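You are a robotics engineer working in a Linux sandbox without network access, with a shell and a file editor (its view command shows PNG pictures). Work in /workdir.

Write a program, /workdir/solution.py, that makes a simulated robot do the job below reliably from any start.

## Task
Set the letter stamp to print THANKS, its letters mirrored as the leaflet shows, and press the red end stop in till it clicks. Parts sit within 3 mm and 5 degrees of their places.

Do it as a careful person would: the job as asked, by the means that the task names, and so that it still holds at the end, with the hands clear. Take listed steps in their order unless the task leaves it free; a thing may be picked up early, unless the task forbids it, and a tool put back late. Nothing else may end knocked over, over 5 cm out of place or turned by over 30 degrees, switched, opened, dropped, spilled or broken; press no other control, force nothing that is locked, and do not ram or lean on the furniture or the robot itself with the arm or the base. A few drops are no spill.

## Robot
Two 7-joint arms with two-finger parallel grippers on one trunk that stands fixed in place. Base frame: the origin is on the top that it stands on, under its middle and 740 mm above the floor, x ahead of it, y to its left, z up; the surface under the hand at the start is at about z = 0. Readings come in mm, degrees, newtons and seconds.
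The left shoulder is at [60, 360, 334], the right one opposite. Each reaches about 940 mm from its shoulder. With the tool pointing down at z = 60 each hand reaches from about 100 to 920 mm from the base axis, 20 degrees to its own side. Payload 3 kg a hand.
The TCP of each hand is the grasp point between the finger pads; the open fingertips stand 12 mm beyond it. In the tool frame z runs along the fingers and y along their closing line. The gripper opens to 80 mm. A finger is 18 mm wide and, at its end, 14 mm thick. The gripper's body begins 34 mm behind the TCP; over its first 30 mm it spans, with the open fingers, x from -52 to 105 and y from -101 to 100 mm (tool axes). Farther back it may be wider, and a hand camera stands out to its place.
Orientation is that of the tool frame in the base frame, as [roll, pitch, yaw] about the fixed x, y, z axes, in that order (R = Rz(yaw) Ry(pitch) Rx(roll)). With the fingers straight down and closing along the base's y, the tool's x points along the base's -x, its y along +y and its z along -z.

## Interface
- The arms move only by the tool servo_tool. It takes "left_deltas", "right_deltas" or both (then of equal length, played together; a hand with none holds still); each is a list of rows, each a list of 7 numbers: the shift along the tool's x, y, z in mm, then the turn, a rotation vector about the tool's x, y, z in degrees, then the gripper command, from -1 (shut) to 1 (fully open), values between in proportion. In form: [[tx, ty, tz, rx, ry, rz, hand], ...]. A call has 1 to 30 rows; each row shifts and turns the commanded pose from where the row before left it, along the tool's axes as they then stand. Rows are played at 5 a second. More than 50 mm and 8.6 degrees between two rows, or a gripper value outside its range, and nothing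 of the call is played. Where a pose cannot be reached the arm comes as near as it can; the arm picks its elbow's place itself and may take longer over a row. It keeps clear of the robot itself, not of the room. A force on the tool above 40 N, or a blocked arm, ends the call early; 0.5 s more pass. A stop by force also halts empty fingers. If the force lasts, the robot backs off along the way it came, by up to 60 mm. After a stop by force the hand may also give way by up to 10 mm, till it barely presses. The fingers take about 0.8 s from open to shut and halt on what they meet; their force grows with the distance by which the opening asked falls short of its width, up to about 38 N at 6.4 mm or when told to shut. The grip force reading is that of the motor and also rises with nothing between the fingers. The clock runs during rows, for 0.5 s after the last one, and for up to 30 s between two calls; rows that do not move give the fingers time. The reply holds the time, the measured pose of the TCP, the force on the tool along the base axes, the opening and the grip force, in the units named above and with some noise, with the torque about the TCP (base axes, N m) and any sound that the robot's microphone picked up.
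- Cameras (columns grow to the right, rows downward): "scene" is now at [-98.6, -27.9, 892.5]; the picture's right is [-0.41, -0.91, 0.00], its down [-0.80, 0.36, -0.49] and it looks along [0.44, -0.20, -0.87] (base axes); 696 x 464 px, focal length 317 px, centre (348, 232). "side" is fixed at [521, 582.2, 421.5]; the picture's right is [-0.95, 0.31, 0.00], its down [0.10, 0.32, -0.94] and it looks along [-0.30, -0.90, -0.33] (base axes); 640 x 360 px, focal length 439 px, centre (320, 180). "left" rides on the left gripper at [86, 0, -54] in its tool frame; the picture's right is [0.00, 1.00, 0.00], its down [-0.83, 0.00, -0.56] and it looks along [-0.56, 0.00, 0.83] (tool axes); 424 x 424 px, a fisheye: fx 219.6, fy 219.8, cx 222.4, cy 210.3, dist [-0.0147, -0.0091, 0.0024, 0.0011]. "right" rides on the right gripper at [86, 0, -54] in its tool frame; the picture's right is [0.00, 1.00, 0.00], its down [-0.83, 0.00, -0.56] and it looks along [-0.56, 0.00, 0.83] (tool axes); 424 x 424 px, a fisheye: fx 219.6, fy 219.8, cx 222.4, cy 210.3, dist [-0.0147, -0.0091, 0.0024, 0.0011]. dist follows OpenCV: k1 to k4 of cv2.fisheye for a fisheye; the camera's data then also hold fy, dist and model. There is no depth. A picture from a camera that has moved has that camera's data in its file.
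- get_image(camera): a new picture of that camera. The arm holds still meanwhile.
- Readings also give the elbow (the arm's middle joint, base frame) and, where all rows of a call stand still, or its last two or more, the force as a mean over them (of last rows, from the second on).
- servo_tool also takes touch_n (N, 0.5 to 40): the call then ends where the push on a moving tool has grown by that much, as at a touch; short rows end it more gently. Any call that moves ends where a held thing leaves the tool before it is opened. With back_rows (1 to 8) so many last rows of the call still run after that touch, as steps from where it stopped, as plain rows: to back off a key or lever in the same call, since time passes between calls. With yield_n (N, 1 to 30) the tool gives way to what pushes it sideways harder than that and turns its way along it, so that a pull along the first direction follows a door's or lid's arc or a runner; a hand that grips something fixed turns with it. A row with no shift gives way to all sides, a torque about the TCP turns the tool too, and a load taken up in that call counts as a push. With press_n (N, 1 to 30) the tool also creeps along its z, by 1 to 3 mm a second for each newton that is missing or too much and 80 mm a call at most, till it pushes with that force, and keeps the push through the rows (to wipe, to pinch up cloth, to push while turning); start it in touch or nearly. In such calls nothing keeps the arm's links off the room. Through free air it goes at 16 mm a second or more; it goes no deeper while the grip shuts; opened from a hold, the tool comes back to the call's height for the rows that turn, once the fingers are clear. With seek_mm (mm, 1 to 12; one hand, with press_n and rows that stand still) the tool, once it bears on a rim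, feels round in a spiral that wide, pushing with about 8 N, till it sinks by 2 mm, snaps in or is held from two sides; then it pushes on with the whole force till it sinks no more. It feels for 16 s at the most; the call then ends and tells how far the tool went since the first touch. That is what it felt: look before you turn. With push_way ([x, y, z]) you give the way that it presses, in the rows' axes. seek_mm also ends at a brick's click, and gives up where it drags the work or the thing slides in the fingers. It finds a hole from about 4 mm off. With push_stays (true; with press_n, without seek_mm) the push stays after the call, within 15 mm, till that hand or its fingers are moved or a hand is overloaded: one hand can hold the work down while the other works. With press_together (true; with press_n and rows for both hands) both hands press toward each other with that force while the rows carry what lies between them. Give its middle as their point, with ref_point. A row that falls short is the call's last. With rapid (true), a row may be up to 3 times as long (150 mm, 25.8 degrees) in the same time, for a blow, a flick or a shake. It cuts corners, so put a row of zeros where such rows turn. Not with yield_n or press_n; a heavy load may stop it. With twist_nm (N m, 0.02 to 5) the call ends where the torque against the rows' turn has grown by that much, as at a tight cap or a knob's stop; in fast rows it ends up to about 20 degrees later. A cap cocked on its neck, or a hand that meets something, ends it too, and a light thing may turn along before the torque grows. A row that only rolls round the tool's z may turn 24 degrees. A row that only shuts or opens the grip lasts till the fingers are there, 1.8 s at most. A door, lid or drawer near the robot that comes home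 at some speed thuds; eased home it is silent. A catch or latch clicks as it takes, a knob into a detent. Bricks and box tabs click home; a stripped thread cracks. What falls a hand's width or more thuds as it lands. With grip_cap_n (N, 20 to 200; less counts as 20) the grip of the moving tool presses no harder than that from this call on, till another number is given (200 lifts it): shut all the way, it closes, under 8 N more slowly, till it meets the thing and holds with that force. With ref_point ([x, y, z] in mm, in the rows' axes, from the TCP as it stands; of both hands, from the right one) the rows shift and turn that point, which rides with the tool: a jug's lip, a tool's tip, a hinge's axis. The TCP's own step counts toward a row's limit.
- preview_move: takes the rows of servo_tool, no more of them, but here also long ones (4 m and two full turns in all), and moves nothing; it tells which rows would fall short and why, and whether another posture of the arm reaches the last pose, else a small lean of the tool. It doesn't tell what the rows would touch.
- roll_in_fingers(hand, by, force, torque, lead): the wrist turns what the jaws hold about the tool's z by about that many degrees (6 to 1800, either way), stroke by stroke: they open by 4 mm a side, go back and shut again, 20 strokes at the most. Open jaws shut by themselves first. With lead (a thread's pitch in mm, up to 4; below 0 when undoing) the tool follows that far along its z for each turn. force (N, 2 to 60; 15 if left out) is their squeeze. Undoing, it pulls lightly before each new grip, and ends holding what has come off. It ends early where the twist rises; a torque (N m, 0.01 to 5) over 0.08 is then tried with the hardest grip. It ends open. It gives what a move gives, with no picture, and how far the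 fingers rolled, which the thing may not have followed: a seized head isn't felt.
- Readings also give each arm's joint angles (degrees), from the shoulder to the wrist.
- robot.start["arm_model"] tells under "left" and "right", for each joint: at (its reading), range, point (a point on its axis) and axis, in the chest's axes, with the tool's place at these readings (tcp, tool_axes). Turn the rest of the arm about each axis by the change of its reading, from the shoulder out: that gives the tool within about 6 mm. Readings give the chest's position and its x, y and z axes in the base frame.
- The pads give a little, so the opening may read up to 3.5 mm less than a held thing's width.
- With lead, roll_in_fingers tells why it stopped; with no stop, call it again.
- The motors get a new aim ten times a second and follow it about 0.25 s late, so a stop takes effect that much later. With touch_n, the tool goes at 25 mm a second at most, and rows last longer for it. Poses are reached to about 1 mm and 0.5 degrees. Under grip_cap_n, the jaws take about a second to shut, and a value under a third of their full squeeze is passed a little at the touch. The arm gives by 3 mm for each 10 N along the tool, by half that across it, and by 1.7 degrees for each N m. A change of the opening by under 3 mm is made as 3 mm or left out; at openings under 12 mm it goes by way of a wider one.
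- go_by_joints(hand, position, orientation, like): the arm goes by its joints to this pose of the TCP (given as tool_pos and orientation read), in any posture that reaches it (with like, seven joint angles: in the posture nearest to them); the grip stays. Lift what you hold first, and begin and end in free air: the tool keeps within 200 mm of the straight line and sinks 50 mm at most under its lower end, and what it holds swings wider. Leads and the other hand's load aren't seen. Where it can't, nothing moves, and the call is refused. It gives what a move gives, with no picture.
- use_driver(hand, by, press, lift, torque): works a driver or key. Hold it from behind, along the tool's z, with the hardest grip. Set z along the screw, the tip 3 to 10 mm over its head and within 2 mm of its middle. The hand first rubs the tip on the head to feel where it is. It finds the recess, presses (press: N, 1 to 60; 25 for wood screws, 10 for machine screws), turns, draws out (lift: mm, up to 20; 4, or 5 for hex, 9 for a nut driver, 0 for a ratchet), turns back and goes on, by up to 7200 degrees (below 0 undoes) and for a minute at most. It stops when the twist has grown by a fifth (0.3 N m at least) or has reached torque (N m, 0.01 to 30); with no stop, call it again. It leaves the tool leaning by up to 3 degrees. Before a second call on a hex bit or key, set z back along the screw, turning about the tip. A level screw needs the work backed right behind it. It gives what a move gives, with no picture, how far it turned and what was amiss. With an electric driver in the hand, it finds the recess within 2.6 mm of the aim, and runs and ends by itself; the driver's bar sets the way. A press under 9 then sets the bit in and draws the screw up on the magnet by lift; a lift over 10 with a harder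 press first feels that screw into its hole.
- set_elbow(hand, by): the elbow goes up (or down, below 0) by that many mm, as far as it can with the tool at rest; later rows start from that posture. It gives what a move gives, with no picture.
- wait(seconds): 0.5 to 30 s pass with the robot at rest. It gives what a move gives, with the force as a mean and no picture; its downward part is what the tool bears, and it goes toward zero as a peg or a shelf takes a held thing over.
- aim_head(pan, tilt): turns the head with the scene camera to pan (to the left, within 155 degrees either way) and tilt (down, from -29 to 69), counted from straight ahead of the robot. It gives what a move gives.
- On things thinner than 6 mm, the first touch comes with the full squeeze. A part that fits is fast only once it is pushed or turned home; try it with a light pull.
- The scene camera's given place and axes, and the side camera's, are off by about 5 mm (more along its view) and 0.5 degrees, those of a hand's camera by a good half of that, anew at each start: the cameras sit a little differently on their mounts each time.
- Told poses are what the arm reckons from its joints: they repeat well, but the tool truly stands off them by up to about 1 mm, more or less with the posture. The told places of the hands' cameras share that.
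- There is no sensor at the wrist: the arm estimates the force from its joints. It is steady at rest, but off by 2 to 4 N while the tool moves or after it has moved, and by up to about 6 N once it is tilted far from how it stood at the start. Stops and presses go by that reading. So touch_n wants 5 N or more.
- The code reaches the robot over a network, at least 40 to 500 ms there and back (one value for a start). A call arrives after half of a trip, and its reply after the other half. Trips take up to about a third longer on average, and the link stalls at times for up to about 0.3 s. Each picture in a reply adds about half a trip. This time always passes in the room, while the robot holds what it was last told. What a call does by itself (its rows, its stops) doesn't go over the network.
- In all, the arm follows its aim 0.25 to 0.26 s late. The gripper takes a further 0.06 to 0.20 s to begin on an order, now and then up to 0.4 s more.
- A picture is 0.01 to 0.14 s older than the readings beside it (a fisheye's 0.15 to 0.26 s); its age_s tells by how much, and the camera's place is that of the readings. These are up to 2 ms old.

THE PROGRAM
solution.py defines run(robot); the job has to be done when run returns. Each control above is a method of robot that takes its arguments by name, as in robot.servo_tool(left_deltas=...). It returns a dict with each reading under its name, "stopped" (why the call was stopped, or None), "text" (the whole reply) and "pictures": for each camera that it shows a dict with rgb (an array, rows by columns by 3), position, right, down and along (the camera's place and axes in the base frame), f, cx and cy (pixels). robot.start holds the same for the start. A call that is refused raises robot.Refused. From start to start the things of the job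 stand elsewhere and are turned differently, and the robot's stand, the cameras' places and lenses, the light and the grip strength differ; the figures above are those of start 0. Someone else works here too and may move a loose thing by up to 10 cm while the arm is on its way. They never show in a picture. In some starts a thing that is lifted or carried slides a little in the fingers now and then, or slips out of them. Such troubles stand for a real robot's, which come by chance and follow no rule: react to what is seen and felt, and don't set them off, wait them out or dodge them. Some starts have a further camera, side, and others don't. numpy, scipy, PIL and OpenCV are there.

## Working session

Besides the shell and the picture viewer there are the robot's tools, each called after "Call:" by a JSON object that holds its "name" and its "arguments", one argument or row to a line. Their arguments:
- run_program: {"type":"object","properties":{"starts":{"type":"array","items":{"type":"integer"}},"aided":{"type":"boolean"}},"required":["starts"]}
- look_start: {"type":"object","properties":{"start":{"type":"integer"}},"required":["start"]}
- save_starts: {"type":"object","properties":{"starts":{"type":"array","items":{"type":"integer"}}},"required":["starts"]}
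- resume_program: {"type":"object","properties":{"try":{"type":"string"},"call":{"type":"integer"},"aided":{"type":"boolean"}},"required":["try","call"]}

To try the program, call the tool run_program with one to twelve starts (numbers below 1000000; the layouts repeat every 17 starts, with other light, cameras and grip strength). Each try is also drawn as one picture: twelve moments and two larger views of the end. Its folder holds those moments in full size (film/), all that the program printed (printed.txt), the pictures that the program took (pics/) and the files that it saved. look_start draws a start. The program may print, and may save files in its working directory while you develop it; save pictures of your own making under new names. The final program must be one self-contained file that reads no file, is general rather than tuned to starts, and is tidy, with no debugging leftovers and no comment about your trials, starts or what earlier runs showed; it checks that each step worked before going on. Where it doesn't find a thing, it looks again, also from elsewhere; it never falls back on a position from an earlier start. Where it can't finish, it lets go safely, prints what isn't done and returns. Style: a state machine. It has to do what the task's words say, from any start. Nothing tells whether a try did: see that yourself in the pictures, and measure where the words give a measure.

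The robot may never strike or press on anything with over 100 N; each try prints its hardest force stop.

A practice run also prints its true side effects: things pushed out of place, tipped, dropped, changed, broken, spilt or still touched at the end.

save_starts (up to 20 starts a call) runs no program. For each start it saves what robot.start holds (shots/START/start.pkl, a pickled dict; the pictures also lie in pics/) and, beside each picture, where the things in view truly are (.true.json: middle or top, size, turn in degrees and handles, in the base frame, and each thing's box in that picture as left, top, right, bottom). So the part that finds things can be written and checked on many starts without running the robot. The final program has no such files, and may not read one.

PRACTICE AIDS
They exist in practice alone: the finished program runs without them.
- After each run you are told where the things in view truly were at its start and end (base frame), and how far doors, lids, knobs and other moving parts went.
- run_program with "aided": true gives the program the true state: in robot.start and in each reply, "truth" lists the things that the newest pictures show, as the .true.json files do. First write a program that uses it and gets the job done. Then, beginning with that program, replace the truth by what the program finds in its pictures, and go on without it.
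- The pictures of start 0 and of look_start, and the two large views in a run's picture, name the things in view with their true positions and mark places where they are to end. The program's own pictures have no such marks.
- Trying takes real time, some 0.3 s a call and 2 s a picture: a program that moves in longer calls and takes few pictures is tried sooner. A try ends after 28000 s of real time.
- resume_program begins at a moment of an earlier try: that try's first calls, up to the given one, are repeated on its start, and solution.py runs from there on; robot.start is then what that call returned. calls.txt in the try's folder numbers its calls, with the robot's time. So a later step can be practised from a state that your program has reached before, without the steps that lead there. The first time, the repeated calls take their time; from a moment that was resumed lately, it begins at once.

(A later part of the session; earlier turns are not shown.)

```bash
cd /workdir && ls -la . src dev && cat dev/build.sh && wc -l src/*.py && cat src/10_geometry.py src/20_kit.py
```

```text
.:
total 48
drwxr-xr-x 10 agent agent 4096 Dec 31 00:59 .
drwxr-xr-x 22 root  root  4096 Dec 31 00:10 ..
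drwxr-xr-x  2 agent agent 4096 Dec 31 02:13 __pycache__
drwxr-xr-x  4 agent agent 4096 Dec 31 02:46 dev
drwxr-xr-x  2 agent agent 4096 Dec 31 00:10 pics
drwxr-xr-x 38 agent agent 4096 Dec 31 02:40 runs
drwxr-xr-x 19 agent agent 4096 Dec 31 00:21 shots
-rw-r--r--  1 agent agent 1045 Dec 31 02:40 solution.py
drwxr-xr-x  2 agent agent 4096 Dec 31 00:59 src
drwxr-xr-x  3 agent agent 4096 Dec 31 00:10 start0
drwxr-xr-x  2 agent agent 4096 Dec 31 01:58 v

dev:
total 196
drwxr-xr-x  4 agent agent 4096 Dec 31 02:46 .
drwxr-xr-x 10 agent agent 4096 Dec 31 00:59 ..
-rw-r--r--  1 agent agent 2190 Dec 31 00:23 base.py
-rwxr-xr-x  1 agent agent  175 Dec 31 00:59 build.sh
-rw-r--r--  1 agent agent 2200 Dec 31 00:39 calib.py
-rw-r--r--  1 agent agent 1472 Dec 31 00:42 calib2.py
-rw-r--r--  1 agent agent 2673 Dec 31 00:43 calib3.py
-rw-r--r--  1 agent agent 2480 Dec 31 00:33 cam.py
-rw-r--r--  1 agent agent 1501 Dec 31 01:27 data.py
-rw-r--r--  1 agent agent 1499 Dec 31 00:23 e1.py
-rw-r--r--  1 agent agent 3757 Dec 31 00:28 e2.py
-rw-r--r--  1 agent agent 2822 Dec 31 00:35 e3.py
-rw-r--r--  1 agent agent  366 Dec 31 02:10 ed.py
-rw-r--r--  1 agent agent 3821 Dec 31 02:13 hooks.py
-rw-r--r--  1 agent agent 2370 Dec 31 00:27 kin.py
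-rw-r--r--  1 agent agent  664 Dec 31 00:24 mont.py
-rw-r--r--  1 agent agent 1163 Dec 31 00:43 mounts.pkl
-rw-r--r--  1 agent agent  648 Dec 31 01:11 showviews.py
drwxr-xr-x  2 agent agent 4096 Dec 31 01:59 src_v2
drwxr-xr-x  2 agent agent 4096 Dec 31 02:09 src_v3
-rw-r--r--  1 agent agent 1185 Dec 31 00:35 t1.py
-rw-r--r--  1 agent agent  740 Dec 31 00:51 t10.py
-rw-r--r--  1 agent agent 1761 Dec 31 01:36 t11.py
-rw-r--r--  1 agent agent 1771 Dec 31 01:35 t12.py
-rw-r--r--  1 agent agent  762 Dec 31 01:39 t13.py
-rw-r--r--  1 agent agent 1163 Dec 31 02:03 t14.py
-rw-r--r--  1 agent agent  337 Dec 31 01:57 t15.py
-rw-r--r--  1 agent agent  849 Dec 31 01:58 t16.py
-rw-r--r--  1 agent agent 1009 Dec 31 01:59 t17.py
-rw-r--r--  1 agent agent  566 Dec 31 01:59 t18.py
-rw-r--r--  1 agent agent  408 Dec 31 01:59 t19.py
-rw-r--r--  1 agent agent  760 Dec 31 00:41 t2.py
-rw-r--r--  1 agent agent  947 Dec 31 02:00 t20.py
-rw-r--r--  1 agent agent 1371 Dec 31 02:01 t21.py
-rw-r--r--  1 agent agent 1305 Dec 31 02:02 t22.py
-rw-r--r--  1 agent agent  689 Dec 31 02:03 t23.py
-rw-r--r--  1 agent agent 1256 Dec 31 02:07 t24.py
-rw-r--r--  1 agent agent 1060 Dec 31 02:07 t25.py
-rw-r--r--  1 agent agent 1182 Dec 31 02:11 t26.py
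-rw-r--r--  1 agent agent  784 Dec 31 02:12 t27.py
-rw-r--r--  1 agent agent  633 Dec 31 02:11 t28.py
-rw-r--r--  1 agent agent  693 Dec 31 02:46 t29.py
-rw-r--r--  1 agent agent  256 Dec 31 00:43 t3.py
-rw-r--r--  1 agent agent 1477 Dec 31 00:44 t4.py
-rw-r--r--  1 agent agent  878 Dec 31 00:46 t5.py
-rw-r--r--  1 agent agent  691 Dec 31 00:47 t6.py
-rw-r--r--  1 agent agent  443 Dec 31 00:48 t7.py
-rw-r--r--  1 agent agent 1135 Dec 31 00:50 t8.py
-rw-r--r--  1 agent agent 2168 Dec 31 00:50 t9.py

src:
total 112
drwxr-xr-x  2 agent agent  4096 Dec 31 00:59 .
drwxr-xr-x 10 agent agent  4096 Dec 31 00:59 ..
-rw-r--r--  1 agent agent  3856 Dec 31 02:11 10_geometry.py
-rw-r--r--  1 agent agent  4863 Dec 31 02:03 20_kit.py
-rw-r--r--  1 agent agent 12331 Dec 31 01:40 30_robot.py
-rw-r--r--  1 agent agent  7237 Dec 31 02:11 40_view.py
-rw-r--r--  1 agent agent 14313 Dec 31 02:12 45_find.py
-rw-r--r--  1 agent agent  8023 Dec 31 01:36 50_arm.py
-rw-r--r--  1 agent agent  9519 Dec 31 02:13 60_scene.py
-rw-r--r--  1 agent agent 10915 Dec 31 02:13 70_plan.py
-rw-r--r--  1 agent agent 18938 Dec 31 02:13 80_job.py
#!/bin/sh
# build.sh [final]
cd /workdir
cat src/*.py > solution.py
[ "$1" = final ] || cat dev/hooks.py >> solution.py
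python3 -m py_compile solution.py && wc -l solution.py
  133 src/10_geometry.py
   89 src/20_kit.py
  248 src/30_robot.py
  144 src/40_view.py
  271 src/45_find.py
  188 src/50_arm.py
  185 src/60_scene.py
  204 src/70_plan.py
  438 src/80_job.py
 1900 total
"""Set the letter stamp to THANKS and press its end stop home.

Lengths are in mm, angles in degrees, and a pose is a 4 x 4 matrix in the base frame.
"""
import itertools
from collections import namedtuple
from enum import Enum, auto

import cv2
import numpy as np
from scipy.spatial.transform import Rotation


class Setback(Exception):
    """A step did not work out; the job may go on by looking and trying again."""


# ---------------------------------------------------------------- geometry

def shift(x=0.0, y=0.0, z=0.0):
    pose = np.eye(4)
    pose[:3, 3] = x, y, z
    return pose


def spin(vector):
    """The turn by a rotation vector."""
    pose = np.eye(4)
    pose[:3, :3] = cv2.Rodrigues(np.radians(np.asarray(vector, float)))[0]
    return pose


def turn(axis, angle):
    return spin(np.eye(3)["xyz".index(axis)] * angle)


def level(x, y, yaw, z=0.0):
    return shift(x, y, z) @ turn("z", yaw)


def downward(heading, tilt):
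    """Fingers down, the camera's side toward `heading` and raised by `tilt`."""
    return turn("z", heading) @ turn("x", 180) @ turn("y", tilt)


def inverse(pose):
    back = np.eye(4)
    back[:3, :3] = pose[:3, :3].T
    back[:3, 3] = -pose[:3, :3].T @ pose[:3, 3]
    return back


def carry(pose, points):
    return np.asarray(points, float) @ pose[:3, :3].T + pose[:3, 3]


def rotation_vector(pose):
    return Rotation.from_matrix(pose[:3, :3]).as_rotvec(degrees=True)


def heading_of(pose):
    return np.degrees(np.arctan2(pose[1, 0], pose[0, 0]))


def level_axis(pose):
    """The heading of that axis of a pose which lies most nearly level."""
    x, y = pose[:2, np.abs(pose[2, :3]).argmin()]
    return np.degrees(np.arctan2(y, x))


def tilt_of(tool):
    return np.degrees(np.arctan2(tool[2, 0], -tool[2, 2]))


def apart(a, b):
    """The distance and the angle between two poses."""
    step = inverse(a) @ b
    return np.linalg.norm(step[:3, 3]), np.linalg.norm(rotation_vector(step))


def between(a, b, share):
    turned = a @ spin(share * rotation_vector(inverse(a) @ b))
    turned[:3, 3] = a[:3, 3] + share * (b[:3, 3] - a[:3, 3])
    return turned


def unit(vectors):
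    return vectors / (np.linalg.norm(vectors, axis=-1, keepdims=True) + 1e-12)


def lattice(*axes):
    return np.stack(np.meshgrid(*axes, indexing="ij"), -1).reshape(-1, len(axes)).astype(float)


def span(low, high, step):
    return np.linspace(low, high, int(np.ceil(abs(high - low) / step)) + 1)


class Box:
    """A box given by its extents in `frame`, swollen by `pad` all round."""

    def __init__(self, x, y, z, frame=np.eye(4), pad=0.0):
        low, high = np.array([x, y, z], float).T
        self.pose = frame @ shift(*(low + high) / 2)
        self.back = inverse(self.pose)
        self.half = (high - low) / 2
        self.pad = pad

    def moved(self, pose, pad=None):
        extents = np.outer(self.half, [-1, 1])
        return Box(*extents, pose @ self.pose, self.pad if pad is None else pad)

    def corners(self):
        return carry(self.pose, lattice(*np.outer(self.half, [-1, 1])))

    def skin(self, step):
        points = lattice(*(span(-h, h, step) for h in self.half))
        return carry(self.pose, points[np.isclose(np.abs(points), self.half).any(1)])

    def distance(self, points):
        beyond = np.abs(carry(self.back, points)) - self.half
        outside = np.linalg.norm(np.maximum(beyond, 0), axis=-1)
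        return outside + np.minimum(beyond.max(-1), 0) - self.pad

    def hides(self, eye, points):
        """Which points the box hides from `eye`."""
        start = carry(self.back, eye)
        way = carry(self.back, points) - start + 1e-9
        reach = (self.half + self.pad) * np.sign(way)
        enter, leave = ((-reach - start) / way).max(-1), ((reach - start) / way).min(-1)
        return (enter < leave) & (enter < 1) & (leave > 0)


# ---------------------------------------------------------------- the kit

# The stamp's frame lies on the table under the holder's middle, x toward the end where the word
# begins and y toward the leaflet. A part's frame lies in the middle of its body, with the axes
# that the stamp's frame has once the part is set.
WORD = "THANKS"
STOP = "end stop"
WIDTHS = {"T": 20, "H": 24, "A": 26, "N": 25, "K": 22, "S": 19, "E": 18, "R": 28, STOP: 16}
HALF_DEPTH, HALF_HEIGHT = 13.0, 12.0
WOOD_TOP, TYPE_FOOT, TYPE_FACE = 13.0, 15.0, 17.0
RIM, SLOT_FLOOR, ROW_END, PEG_HOLE = 75.0, 64.0, 76.0, -69.0
FALLEN = (turn("y", 90), turn("x", 90), turn("x", 180))  # how a part may lie, unless upright
HOLDER = Box((-84.3, 84.3), (-20.3, 20.3), (10, RIM))
CRADLE = [Box((-93, 93), (-29, 29), (0, 58)), Box((-107, 107), (-29, 29), (0, 4))]
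PEG_PLATE = Box((-201, -149), (68, 102), (0, 14))
WORK_AREA = Box((-350, 370), (-370, 400), (-10, 200))
ROOM = [Box((378, 900), (-3000, 3000), (-500, 3000), pad=8),  # side wall
        Box((-3000, 3000), (412, 900), (-500, 3000), pad=8),  # front wall
        Box((318, 400), (-3000, -45), (175, 208), pad=10),  # window sill
        Box((-1200, -365), (-300, 412), (0, 40), pad=5),  # the neighbouring kit
        Box((-720, -520), (140, 350), (0, 140), pad=10)]
SHEET = turn("x", 60)  # in the leaflet's frame, which lies in the middle of its lower edge
LEAFLET = [Box((-210, 210), (0, 305), (-40, 0), SHEET), Box((-210, 210), (60, 195), (0, 100))]

# The raised letters as they look from above: outlines anticlockwise, counters clockwise.
GLYPHS = {letter: [np.array(ring.split(), float).reshape(-1, 2) for ring in rings.split("/")]
          for letter, rings in {
    "T": "-7.6 10 -7.6 6.7 -1.8 6.7 -1.8 -10 1.8 -10 1.8 6.7 7.6 6.7 7.6 10",
    "H": """-9.3 10 -9.3 -10 -4.9 -10 -4.9 -1.5 4.9 -1.5 4.9 -10 9.3 -10 9.3 10 4.9 10 4.9 2
            -4.9 2 -4.9 10""",
    "A": """-2.5 10 -10.6 -10 -6 -10 -4.1 -4.9 4.1 -4.9 6 -10 10.6 -10 2.5 10 /
            0 6 2.8 -1.6 -2.8 -1.6""",
    "N": "-10 10 -10 -10 -4.6 -10 5.8 5.2 5.8 -10 10 -10 10 10 4.6 10 -5.8 -5.2 -5.8 10",
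    "K": """-7.8 10 -0.9 1.6 -8.4 -10 -4.2 -10 1.9 -0.9 4.5 -2.6 4.5 -10 8.2 -10 8.2 10 4.5 10
            4.5 1.2 -3.6 10""",
    "S": """-2.5 9.7 -5.2 8.1 -6.3 5.2 -3.4 4.6 -2.4 6.3 0 7 2.2 6.5 3.1 4.7 1.8 2.7 -3.6 1
            -5.8 -0.8 -6.8 -3.4 -6.6 -5.9 -5.2 -8.2 -3.1 -9.5 0 -10 3.1 -9.5 5.8 -7.7 6.9 -4.7
            3.8 -4.1 2.5 -6.3 0 -7 -2.6 -6.3 -3.5 -4.4 -1.9 -2.1 3.5 -0.4 5.2 1 6.2 3.4 6.1 6.2
            5.2 7.9 3.2 9.3 0.4 10""",
    "E": """-5.8 10 -5.8 6.8 3 6.8 3 1.8 -5.2 1.8 -5.2 -1.4 3 -1.4 3 -6.8 -6.2 -6.8 -6.2 -10
            6.2 -10 6.2 10""",
    "R": """-3.8 10 -7 9.2 -9.4 7.6 -10.6 5 -10.2 2.2 -8.6 0.1 -5.2 -1.6 -11.4 -10 -6 -10 -0.4 -2.4
            6.1 -2.4 6.1 -10 11 -10 11 10 / -5.2 4.5 -3.9 6.2 -1.8 6.8 6.1 6.8 6.1 0.8 -2.6 0.8
            -4.8 2.1""",
}.items()}


class Part:
    """A letter block or the end stop, and where it was last seen (None while unknown)."""

    def __init__(self, name):
        self.name, self.width = name, WIDTHS[name]
        self.title = name if name == STOP else f"letter {name}"
        self.pose = None
        self.seen_from = np.inf  # how far off the camera was
        half = self.width / 2
        top = HALF_HEIGHT if name == STOP else WOOD_TOP
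        self.body = Box((-half, half), (-HALF_DEPTH, HALF_DEPTH), (-HALF_HEIGHT, top))
        if name == STOP:
            self.extra = Box((-3.7, 3.7), (-3.7, 3.7), (-22, -HALF_HEIGHT))  # the peg
            ends = self.extra.corners()
        else:
            self.extra = Box((0.5 - half, half - 0.5), (-12.5, 12.5), (top, TYPE_FOOT))  # rubber
            ends = lattice((2 - half, half - 2), (-10, 10), [TYPE_FACE])
        self.corners = np.concatenate([self.body.corners(), ends])
        self.bounds = Box(*zip(self.corners.min(0), self.corners.max(0)))
        self.twins = [np.eye(4)] + [turn("z", 180)] * (name in ("H", "N", STOP))

    def seen(self, pose, eye):
        self.pose, self.seen_from = pose, np.linalg.norm(pose[:3, 3] - eye)

    def resting(self, pose, floor=0.0):
        """The pose, raised or lowered till the part touches a level floor."""
        return shift(z=floor - carry(pose, self.corners)[:, 2].min()) @ pose

    def turns_needed(self, pose):
        """How many quarter turns part a resting pose from one that the part can be set from."""
        if self.name == STOP and pose[2, 2] < 0.7:
            return (0, 2, 1)[np.abs(pose[2, :3]).argmax()]
        return 1 - int(np.round(pose[2, 2]))

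    def place(self):
        """Its pose in the finished stamp, in the stamp's frame."""
        x = PEG_HOLE
        if self.name != STOP:
            x = ROW_END - sum(map(WIDTHS.get, WORD[:WORD.index(self.name)])) - self.width / 2
        return shift(x, 0, SLOT_FLOOR + HALF_HEIGHT)
```

```bash
cd /workdir && cat src/30_robot.py src/50_arm.py
```

```text
# ---------------------------------------------------------------- the robot's shape

SIDES = ("left", "right")
SHOULDER = {"left": np.array([60.0, 360, 334]), "right": np.array([60.0, -360, 334])}
LINKS = ((0, 0, 0), (0, -90, 0), (0, 90, 316), (82.5, 90, 0), (-82.5, -90, 384), (0, 90, 0),
         (88, 90, 207))  # offset, twist and length of each link
JOINT_SIGN = {"left": np.array([-1, 1, -1, -1, -1, -1, -1]),
              "right": np.array([1, 1, 1, -1, 1, -1, 1])}
JOINT_ZERO = np.array([0, 0, 0, 0, 0, 180, 180])
JOINT_LOW = np.array([-164, -99, -164, 6, -164, -33, -209])
JOINT_HIGH = np.array([164, 99, 164, 174, 164, 179, 119])
PARKED = np.array([0.0, -30, 0, 95, 0, 100, 0])

# Balls that enclose the arm: link, centre in the link's frame, radius.
BALLS = np.array([
    (0, 0, -30, -50, 60), (0, 0, -72, 0, 62),
    (1, 0, 0, 72, 62), (1, 0, -50, 32, 62), (1, 0, -105, 0, 62), (1, 0, -160, 0, 60),
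    (2, 0, 0, -100, 60), (2, 25, 18, -58, 60), (2, 55, 35, -25, 60), (2, 82, 55, 0, 60),
    (3, 0, 0, 55, 60), (3, -30, 30, 35, 60), (3, -65, 60, 15, 60), (3, -82, 100, 0, 60),
    (4, 0, 0, -235, 60), (4, 0, 18, -190, 58), (4, 0, 55, -145, 45), (4, 0, 80, -105, 38),
    (4, 0, 88, -60, 42), (4, 0, 82, 0, 54), (4, 0, 42, 0, 54),
    (5, 0, 0, 8, 54), (5, 45, 8, 0, 52), (5, 88, 0, 0, 48), (5, 88, 55, 0, 48),
    (6, 0, 0, -172, 47), (6, 0, 0, -142, 47), (6, 0, 68, -138, 30), (6, 0, -68, -138, 30),
    (6, 0, 70, -72, 38), (6, 0, -70, -72, 38), (6, 0, 0, -72, 45), (6, 91, 0, -63, 20),
    (6, 0, 0, -10, 25)], float)
UPPER_ARM, FOREARM, HAND = slice(0, 10), slice(10, 29), slice(29, None)

HAND_BODY = [Box((-22, 22), (-101, 101), (-55, -34)), Box((-31, 31), (-101, 101), (-117, -55)),
             Box((-52, -31), (-18, 18), (-83, -43)),
             Box((-13, 13), (-13, 13), (-13, 13), shift(91, 0, -64) @ turn("y", -34))]
HAND_SKIN = np.concatenate([box.skin(12) for box in HAND_BODY])
CAMERA_MOUNT = shift(86, 0, -54) @ turn("y", -34.3) @ turn("z", 90)
PAD_CORNERS = lattice((-9, 9), [0], (-4, 12))
PAD_MIDDLE = PAD_CORNERS.mean(0)


def fingers(gap):
    pieces = ((9, (0, 14), (-4, 12)), (10, (8, 20), (-14, -4)), (11, (14, 27), (-34, -14)))
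    return [Box((-wide, wide), sorted(way * (gap / 2 + np.array(thick))), long)
            for way in (-1, 1) for wide, thick, long in pieces]


def hand_points(gap, load=()):
    """Points all over the hand, and over the boxes that it holds, in the tool frame."""
    return np.concatenate([HAND_SKIN] + [box.skin(7) for box in [*fingers(gap), *load]])


def link_pose(index, angle):
    offset, twist, length = LINKS[index]
    pose = np.tile(np.eye(4), np.shape(angle) + (1, 1))
    pose[..., 0, 0] = pose[..., 1, 1] = np.cos(angle)
    pose[..., 1, 0] = np.sin(angle)
    pose[..., 0, 1] = -np.sin(angle)
    pose[..., 2, 3] = length
    return shift(offset) @ turn("x", twist) @ pose


def link_frames(side, joints):
    """The poses of the seven links; the last is that of the tool."""
    angles = np.radians(np.asarray(joints) * JOINT_SIGN[side] + JOINT_ZERO)
    frames = [shift(*SHOULDER[side])]
    for index in range(7):
        frames.append(frames[-1] @ link_pose(index, angles[..., index]))
    return np.stack(frames[1:], -3)


def arm_balls(side, joints):
    """Centre and radius of each ball; the left arm is the mirror image of the right."""
    link = BALLS[:, 0].astype(int)
    centres = BALLS[:, 1:4].copy()
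    if side == "left":
        centres[np.arange(len(link)), 1 + link % 2] *= -1
    frames = link_frames(side, joints)[..., link, :3, :]
    centres = np.einsum("...bij,bj->...bi", frames[..., :3], centres) + frames[..., 3]
    return np.insert(centres, 3, BALLS[:, 4], axis=-1)


def postures(side, tool, spare=6.0):
    """Joint angles that put the tool at a pose, `spare` degrees inside the joints' ranges."""
    roll = np.radians(np.arange(JOINT_LOW[6], JOINT_HIGH[6], 2.0) * JOINT_SIGN[side][6] + 180)
    wrist = shift(*-SHOULDER[side]) @ tool @ np.linalg.inv(link_pose(6, roll))
    axes, reach = wrist[:, :3, :3], wrist[:, :3, 3]
    upper, lower = np.hypot(316, 82.5), np.hypot(384, 82.5)
    zero, found = np.zeros_like(roll), []

    def seen_from(frame, vector):
        return np.einsum("nji,nj->ni", frame[:, :3, :3], vector)

    with np.errstate(invalid="ignore"):
        elbow = (np.arccos((upper ** 2 + lower ** 2 - (reach ** 2).sum(1)) / (2 * upper * lower))
                 - np.pi - np.arctan2(82.5, 316) - np.arctan2(82.5, 384))
        straight = link_pose(2, zero) @ link_pose(3, elbow) @ link_pose(4, zero)
        wanted, given = seen_from(straight, straight[:, :3, 3]), seen_from(axes, reach)
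        opening = np.arccos(wanted[:, 2] / np.hypot(given[:, 0], given[:, 1]))
        for way, flip in itertools.product((1, -1), repeat=2):
            bend = np.arctan2(given[:, 0], given[:, 1]) + way * opening
            forearm = axes @ link_pose(5, bend)[:, :3, :3].transpose(0, 2, 1)
            got = seen_from(forearm, reach)
            twist = np.arctan2(wanted[:, 1], wanted[:, 0]) - np.arctan2(got[:, 1], got[:, 0])
            below = (link_pose(3, elbow) @ link_pose(4, twist))[:, :3, :3]
            top = forearm @ below.transpose(0, 2, 1)
            found.append(np.stack([np.arctan2(flip * top[:, 1, 2], flip * top[:, 0, 2]),
                                   flip * np.arccos(np.clip(top[:, 2, 2], -1, 1)),
                                   np.arctan2(flip * top[:, 2, 1], -flip * top[:, 2, 0]),
                                   elbow, twist, bend, roll], 1))
        middle = (JOINT_LOW + JOINT_HIGH) / 2
        joints = (np.degrees(np.concatenate(found)) - JOINT_ZERO) * JOINT_SIGN[side]
        joints = (joints - middle + 180) % 360 - 180 + middle
    inside = (joints > JOINT_LOW + spare) & (joints < JOINT_HIGH - spare)
    return joints[inside.all(1) & (joints[:, 3] > 42)]


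def robot_stand(berth):
    """The camera's mast, and the arms' feet with a berth that the robot itself may insist on."""
    boxes = [Box((0, 0), (0, 0), (-50, 30), pad=58), Box((-115, 85), (-30, 30), (80, 108), pad=6),
             Box((-20, 20), (-20, 20), (0, 850), shift(z=100) @ turn("y", -11.5), pad=10),
             Box((-160, -60), (-70, 70), (840, 940), pad=20)]
    for x, y, z in SHOULDER.values():
        boxes += [Box((x - 90, x), (y, y), (0, 70), pad=82 + berth),
                  Box((x, x), (y, y), (0, z), pad=66 + berth),
                  Box((x - 150, x + 45), (y - 95, y + 95), (0, 15), pad=max(4, berth - 4))]
    return boxes


class Space:
    """Tells where one arm is free to be."""

    LINK_MARGIN = 8.0

    def __init__(self, side, boxes, other_joints, tight=False):
        self.side = side
        self.other_arm = arm_balls(SIDES[side == "left"], other_joints) + [0, 0, 0, 15]
        self.boxes = list(boxes)
        self.all_boxes = self.boxes + robot_stand(berth=6 if tight else 24)

    def hand_room(self, tools, points):
        """How far points of the hand stay from all that stands on the table, for each pose."""
        tools = np.asarray(tools).reshape(-1, 4, 4)
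        middle = (points.min(0) + points.max(0)) / 2
        radius = np.linalg.norm(points - middle, axis=1).max()
        centres = tools[:, :3, :3] @ middle + tools[:, :3, 3]
        placed = points @ tools[:, :3, :3].transpose(0, 2, 1) + tools[:, None, :3, 3]
        room = np.full(len(tools), 30.0)
        for box in self.all_boxes:
            near = box.distance(centres) - radius < room
            if near.any():
                room[near] = np.minimum(room[near], box.distance(placed[near]).min(1))
        return room

    def arm_room(self, joints):
        """How far the links stay from everything and from each other, for each posture."""
        balls = arm_balls(self.side, joints)

        def gaps(a, b):
            length = np.linalg.norm(a[..., :, None, :3] - b[..., None, :, :3], axis=-1)
            return (length - a[..., :, None, 3] - b[..., None, :, 3]).min((-1, -2))

        room = [gaps(balls, self.other_arm), gaps(balls[:, 19:], balls[:, :6]),
                gaps(balls[:, HAND], balls[:, :17]),
                (balls[:, FOREARM, 2] - balls[:, FOREARM, 3]).min(1)]
        for links, boxes in ((UPPER_ARM, self.boxes), (FOREARM, self.all_boxes)):
            own = balls[:, links]
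            room += [(box.distance(own[..., :3]) - own[..., 3]).min(1) for box in boxes]
        return np.min(room, 0) - self.LINK_MARGIN

    def room(self, joints, points):
        tools = link_frames(self.side, joints)[:, 6]
        height = (tools[:, 2, :3] @ points.T).min(1) + tools[:, 2, 3]
        return np.min([self.arm_room(joints), self.hand_room(tools, points), height], 0)

    def posture(self, tools, near):
        """The best posture for the first tool pose from which the others can be reached too.

        Returns the posture and its cost, or None.
        """
        options = cost = None
        for tool in tools:
            joints = postures(self.side, tool)
            if len(joints):
                room = self.arm_room(joints)
                spare = np.minimum(joints - JOINT_LOW, JOINT_HIGH - joints)
                strain = (np.maximum(25 - spare, 0) ** 2).sum(1) / 5 + 2 * np.maximum(25 - room, 0)
                joints, strain = joints[room > 0], strain[room > 0]
            if not len(joints):
                return None
            if options is None:
                options, last = joints, joints
                cost = strain + 0.5 * np.linalg.norm(joints - near, axis=1)
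                cost += 0.4 * np.abs(joints[:, [0, 2, 4]]).sum(1)
            else:
                change = np.linalg.norm(last[:, None] - joints, axis=2)
                nearest = change.argmin(1)
                cost = cost + np.where(change.min(1) < 40, strain[nearest], np.inf)
                last = joints[nearest]
        best = cost.argmin()
        return (options[best], cost[best]) if np.isfinite(cost[best]) else None

    def route(self, start, goal, points, margin):
        """Postures from start to goal with free straight joint moves between them, or None."""
        ends = np.array([start, goal])
        at_ends = self.room(ends, points)

        def free(a, b):
            steps = np.linspace(a, b, int(np.abs(b - a) @ [8, 8, 6, 6, 3, 3, 1.5] / 14) + 2)
            away = np.linalg.norm(steps[:, None] - ends, axis=2)
            needed = np.minimum(margin, (at_ends - 1.5 + 0.3 * away).min(1))
            return all((self.room(steps[k::4], points) >= needed[k::4]).all()
                       for k in range(min(4, len(steps))))

        if free(start, goal):
            return [goal]
        for lift in (2, 4, 7, 11, 16):
            middle = (start + goal) / 2 - [0, lift, 0, 0, 0, 0, 0]
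            if free(start, middle) and free(middle, goal):
                return [middle, goal]
        path = self._search(start, goal, free)
        if path is None:
            return None
        short = [0]
        while short[-1] < len(path) - 1:
            here = short[-1]
            short.append(next(k for k in range(len(path) - 1, here, -1)
                              if k == here + 1 or free(path[here], path[k])))
        return [path[k] for k in short[1:]]

    @staticmethod
    def _search(start, goal, free):
        """Grow a tree of postures from each end, toward ever bolder detours, till they meet."""
        random = np.random.default_rng(0)
        trees = [[[start]], [[goal]]]
        for attempt in range(600):
            grown, other = trees[attempt % 2], trees[1 - attempt % 2]
            aim = start + random.random() * (goal - start) + [0, -12, 0, 0, 0, 0, 0]
            aim = np.clip(aim + random.normal(0, attempt / 6, 7), JOINT_LOW + 6, JOINT_HIGH - 6)
            branch = min(grown, key=lambda chain: np.linalg.norm(chain[-1] - aim))
            if attempt % 4 > 1:
                aim = branch[-1] + unit(aim - branch[-1] + random.normal(0, 15, 7)) * 15
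                aim = np.clip(aim, JOINT_LOW + 6, JOINT_HIGH - 6)
            if not free(branch[-1], aim):
                continue
            grown.append(branch + [aim])
            meeting = min(other, key=lambda chain: np.linalg.norm(chain[-1] - aim))
            if free(aim, meeting[-1]):
                path = grown[-1] + meeting[::-1]
                return path[::-1] if attempt % 2 else path
        return None


# ---------------------------------------------------------------- moving

OUT_OF_REACH = "its aim is out of reach"


class Arm:
    """One arm with its gripper and camera."""

    def __init__(self, robot, readings, side):
        self.robot, self.readings, self.side = robot, readings, side
        self.aim = self.tool
        self.grip = 1.0
        self.mount = CAMERA_MOUNT
        self.heard = ""
        self.shunned = []  # tool poses that have proved of no use

    def _read(self, name):
        return np.array(self.readings[f"{self.side}_{name}"], float)

    @property
    def tool(self):
        pose = shift(*self._read("tool_pos"))
        pose[:3, :3] = Rotation.from_euler("xyz", self._read("orientation"), True).as_matrix()
        return pose

    @property
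    def joints(self):
        return self._read("joint angles")

    @property
    def gap(self):
        return float(self._read("finger_gap"))

    @property
    def force(self):
        return self._read("ft_force")

    @property
    def holding(self):
        return self.grip == -1 and self.gap > 8

    def shuns(self, tool):
        return any(np.less(apart(tool, pose), (60, 8)).all() for pose in self.shunned)

    def _note(self, reply):
        self.readings.update(reply)
        self.heard += str(reply.get("heard", ""))
        return reply["stopped"]

    def _play(self, poses, rest=0, touch=None):
        """Lead the tool through poses, one to a row."""
        steps = [inverse(a) @ b for a, b in zip([self.aim, *poses], poses)] + [np.eye(4)] * rest
        rows = [[*map(float, [*step[:3, 3], *rotation_vector(step)]), self.grip] for step in steps]
        options = {f"{self.side}_deltas": rows, **({"touch_n": touch} if touch else {})}
        try:
            reply = self.robot.servo_tool(**options)
        except self.robot.Refused as refusal:
            raise Setback(f"the {self.side} arm was refused a move: {refusal}")
        stopped = self._note(reply)
        start, self.aim = self.aim, self.tool if stopped else poses[-1]
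        if stopped and "on the row's line" in stopped:
            way = poses[-1][:3, 3] - start[:3, 3]
            share = (self.tool[:3, 3] - start[:3, 3]) @ way / max(way @ way, 1e-6)
            self.aim = between(start, poses[-1], share)
        elif "out of reach" in reply["text"]:
            self.aim = self.tool
            if np.greater(apart(self.tool, poses[-1]), (2.5, 2)).any():
                self.shunned.append(poses[-1])
                stopped = stopped or OUT_OF_REACH
        return stopped

    def move(self, target, speed=100.0, touch=None, rest=0):
        """Go straight to a pose. Returns None, or why the arm stopped on the way."""
        length, angle = apart(self.aim, target)
        count = int(np.clip(np.ceil(max(5 * length / speed, angle / 6)), 1, 30 - rest))
        return self._play([between(self.aim, target, (k + 1) / count) for k in range(count)],
                          rest, touch)

    def go(self, target, **options):
        """A move that is to meet nothing."""
        stopped = self.move(target, **options)
        if stopped:
            raise Setback(f"the {self.side} arm was stopped: {stopped}")

    def take_bearings(self):
        """In free air, reckon from the measured pose if it has strayed from the commanded one."""
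        distance, angle = apart(self.aim, self.tool)
        if distance > 1.0 or angle > 1.0:
            self.aim = self.tool

    def open_to(self, gap):
        grip = float(np.clip(gap / 40 - 1, -1, 1))
        if grip != self.grip:
            self.grip = grip
            self._play([self.aim])

    def swing(self, joints):
        """Go to a posture by the joints, in pieces short enough to keep to the straight way.

        Tells whether the arm got there.
        """
        start = self.joints
        count = int(np.ceil((np.abs(joints - start) / [45, 35, 60, 45, 90, 60, 150]).max()))
        postures = np.linspace(start, joints, count + 1)
        for before, after in zip(postures, postures[1:]):
            tool = link_frames(self.side, after)[6]
            angles = Rotation.from_matrix(tool[:3, :3]).as_euler("xyz", True)
            try:
                stopped = self._note(self.robot.go_by_joints(
                    hand=self.side, position=tool[:3, 3].tolist(), orientation=angles.tolist(),
                    like=after.tolist()))
                self.aim = self.tool if stopped else tool
            except self.robot.Refused:
                stopped = self._play(link_frames(self.side, np.linspace(before, after, 30))[:, 6])
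            if stopped not in (None, OUT_OF_REACH):
                raise Setback(f"the {self.side} arm was stopped: {stopped}")
            if np.greater(apart(self.tool, tool), (6, 5)).any():
                self.aim = self.tool
                return False
        return True

    def picture(self):
        return self.robot.get_image(camera=self.side)["pictures"][self.side]

    def look(self):
        self.move(self.aim)
        screens = [box.moved(self.tool, 0.7) for box in HAND_BODY[:2] + fingers(self.gap + 2)]
        return View(self.picture(), self.tool @ self.mount, screens)


class Hands:
    """Both arms, of which one works at a time, and the ways that they take."""

    def __init__(self, robot, scene):
        readings = dict(robot.start)
        self.scene = scene
        self.arms = {side: Arm(robot, readings, side) for side in SIDES}
        self.working = self.arms["left"]

    def other(self, arm):
        return self.arms[SIDES[arm.side == "left"]]

    def travel(self, arm, posture, load=()):
        """Take a free way to a posture, with the boxes `load` given in the tool's frame."""
        space = Space(arm.side, self.scene.obstacles(), self.other(arm).joints)
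        for margin in (15, 28, 8):
            route = space.route(arm.joints, posture, hand_points(arm.gap, load), margin)
            if route is not None and all(arm.swing(waypoint) for waypoint in route):
                return
        arm.shunned.append(link_frames(arm.side, posture)[6])
        raise Setback(f"the {arm.side} arm has no free way")

    def work_with(self, side):
        """Make one arm the working one, and have the other wait out of its way."""
        idle = self.other(self.arms[side])
        if apart(idle.tool, link_frames(idle.side, PARKED)[6])[0] > 20:
            self.working = idle
            self.travel(idle, PARKED)
        self.working = self.arms[side]

    def go_to_any(self, tools, below=0.0):
        """Bring a hand to the easiest of some poses; `below` it the way has to be free too."""
        room_known = self.scene.bench is not None
        for arm in [self.working, self.other(self.working)] if room_known else [self.arms["left"]]:
            idle = PARKED if room_known else self.other(arm).joints
            space, options = Space(arm.side, self.scene.obstacles(), idle), []
            points = hand_points(arm.gap)
            for rank, tool in enumerate(tools):
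                room = min(space.hand_room(tool, points)[0], carry(tool, points)[:, 2].min())
                if room > 12 and not arm.shuns(tool):
                    found = space.posture([tool, shift(z=-below) @ tool], arm.joints)
                    options += [(found[1] + 12 * rank, found[0], tool)] if found else []
            if options:
                _, posture, tool = min(options, key=lambda option: option[0])
                if room_known:
                    self.work_with(arm.side)
                self.working = arm
                self.travel(arm, posture)
                return tool
        return None

    def look_from(self, eye, headings=(180, 150, 210, 120, 240, 90, 270, 0), tilts=(15, 30)):
        """A view from a point, or None if no camera gets there."""
        tools = [shift(*eye) @ downward(heading, tilt) @ shift(*-CAMERA_MOUNT[:3, 3])
                 for tilt in tilts for heading in headings]
        return None if self.go_to_any(tools) is None else self.working.look()
```

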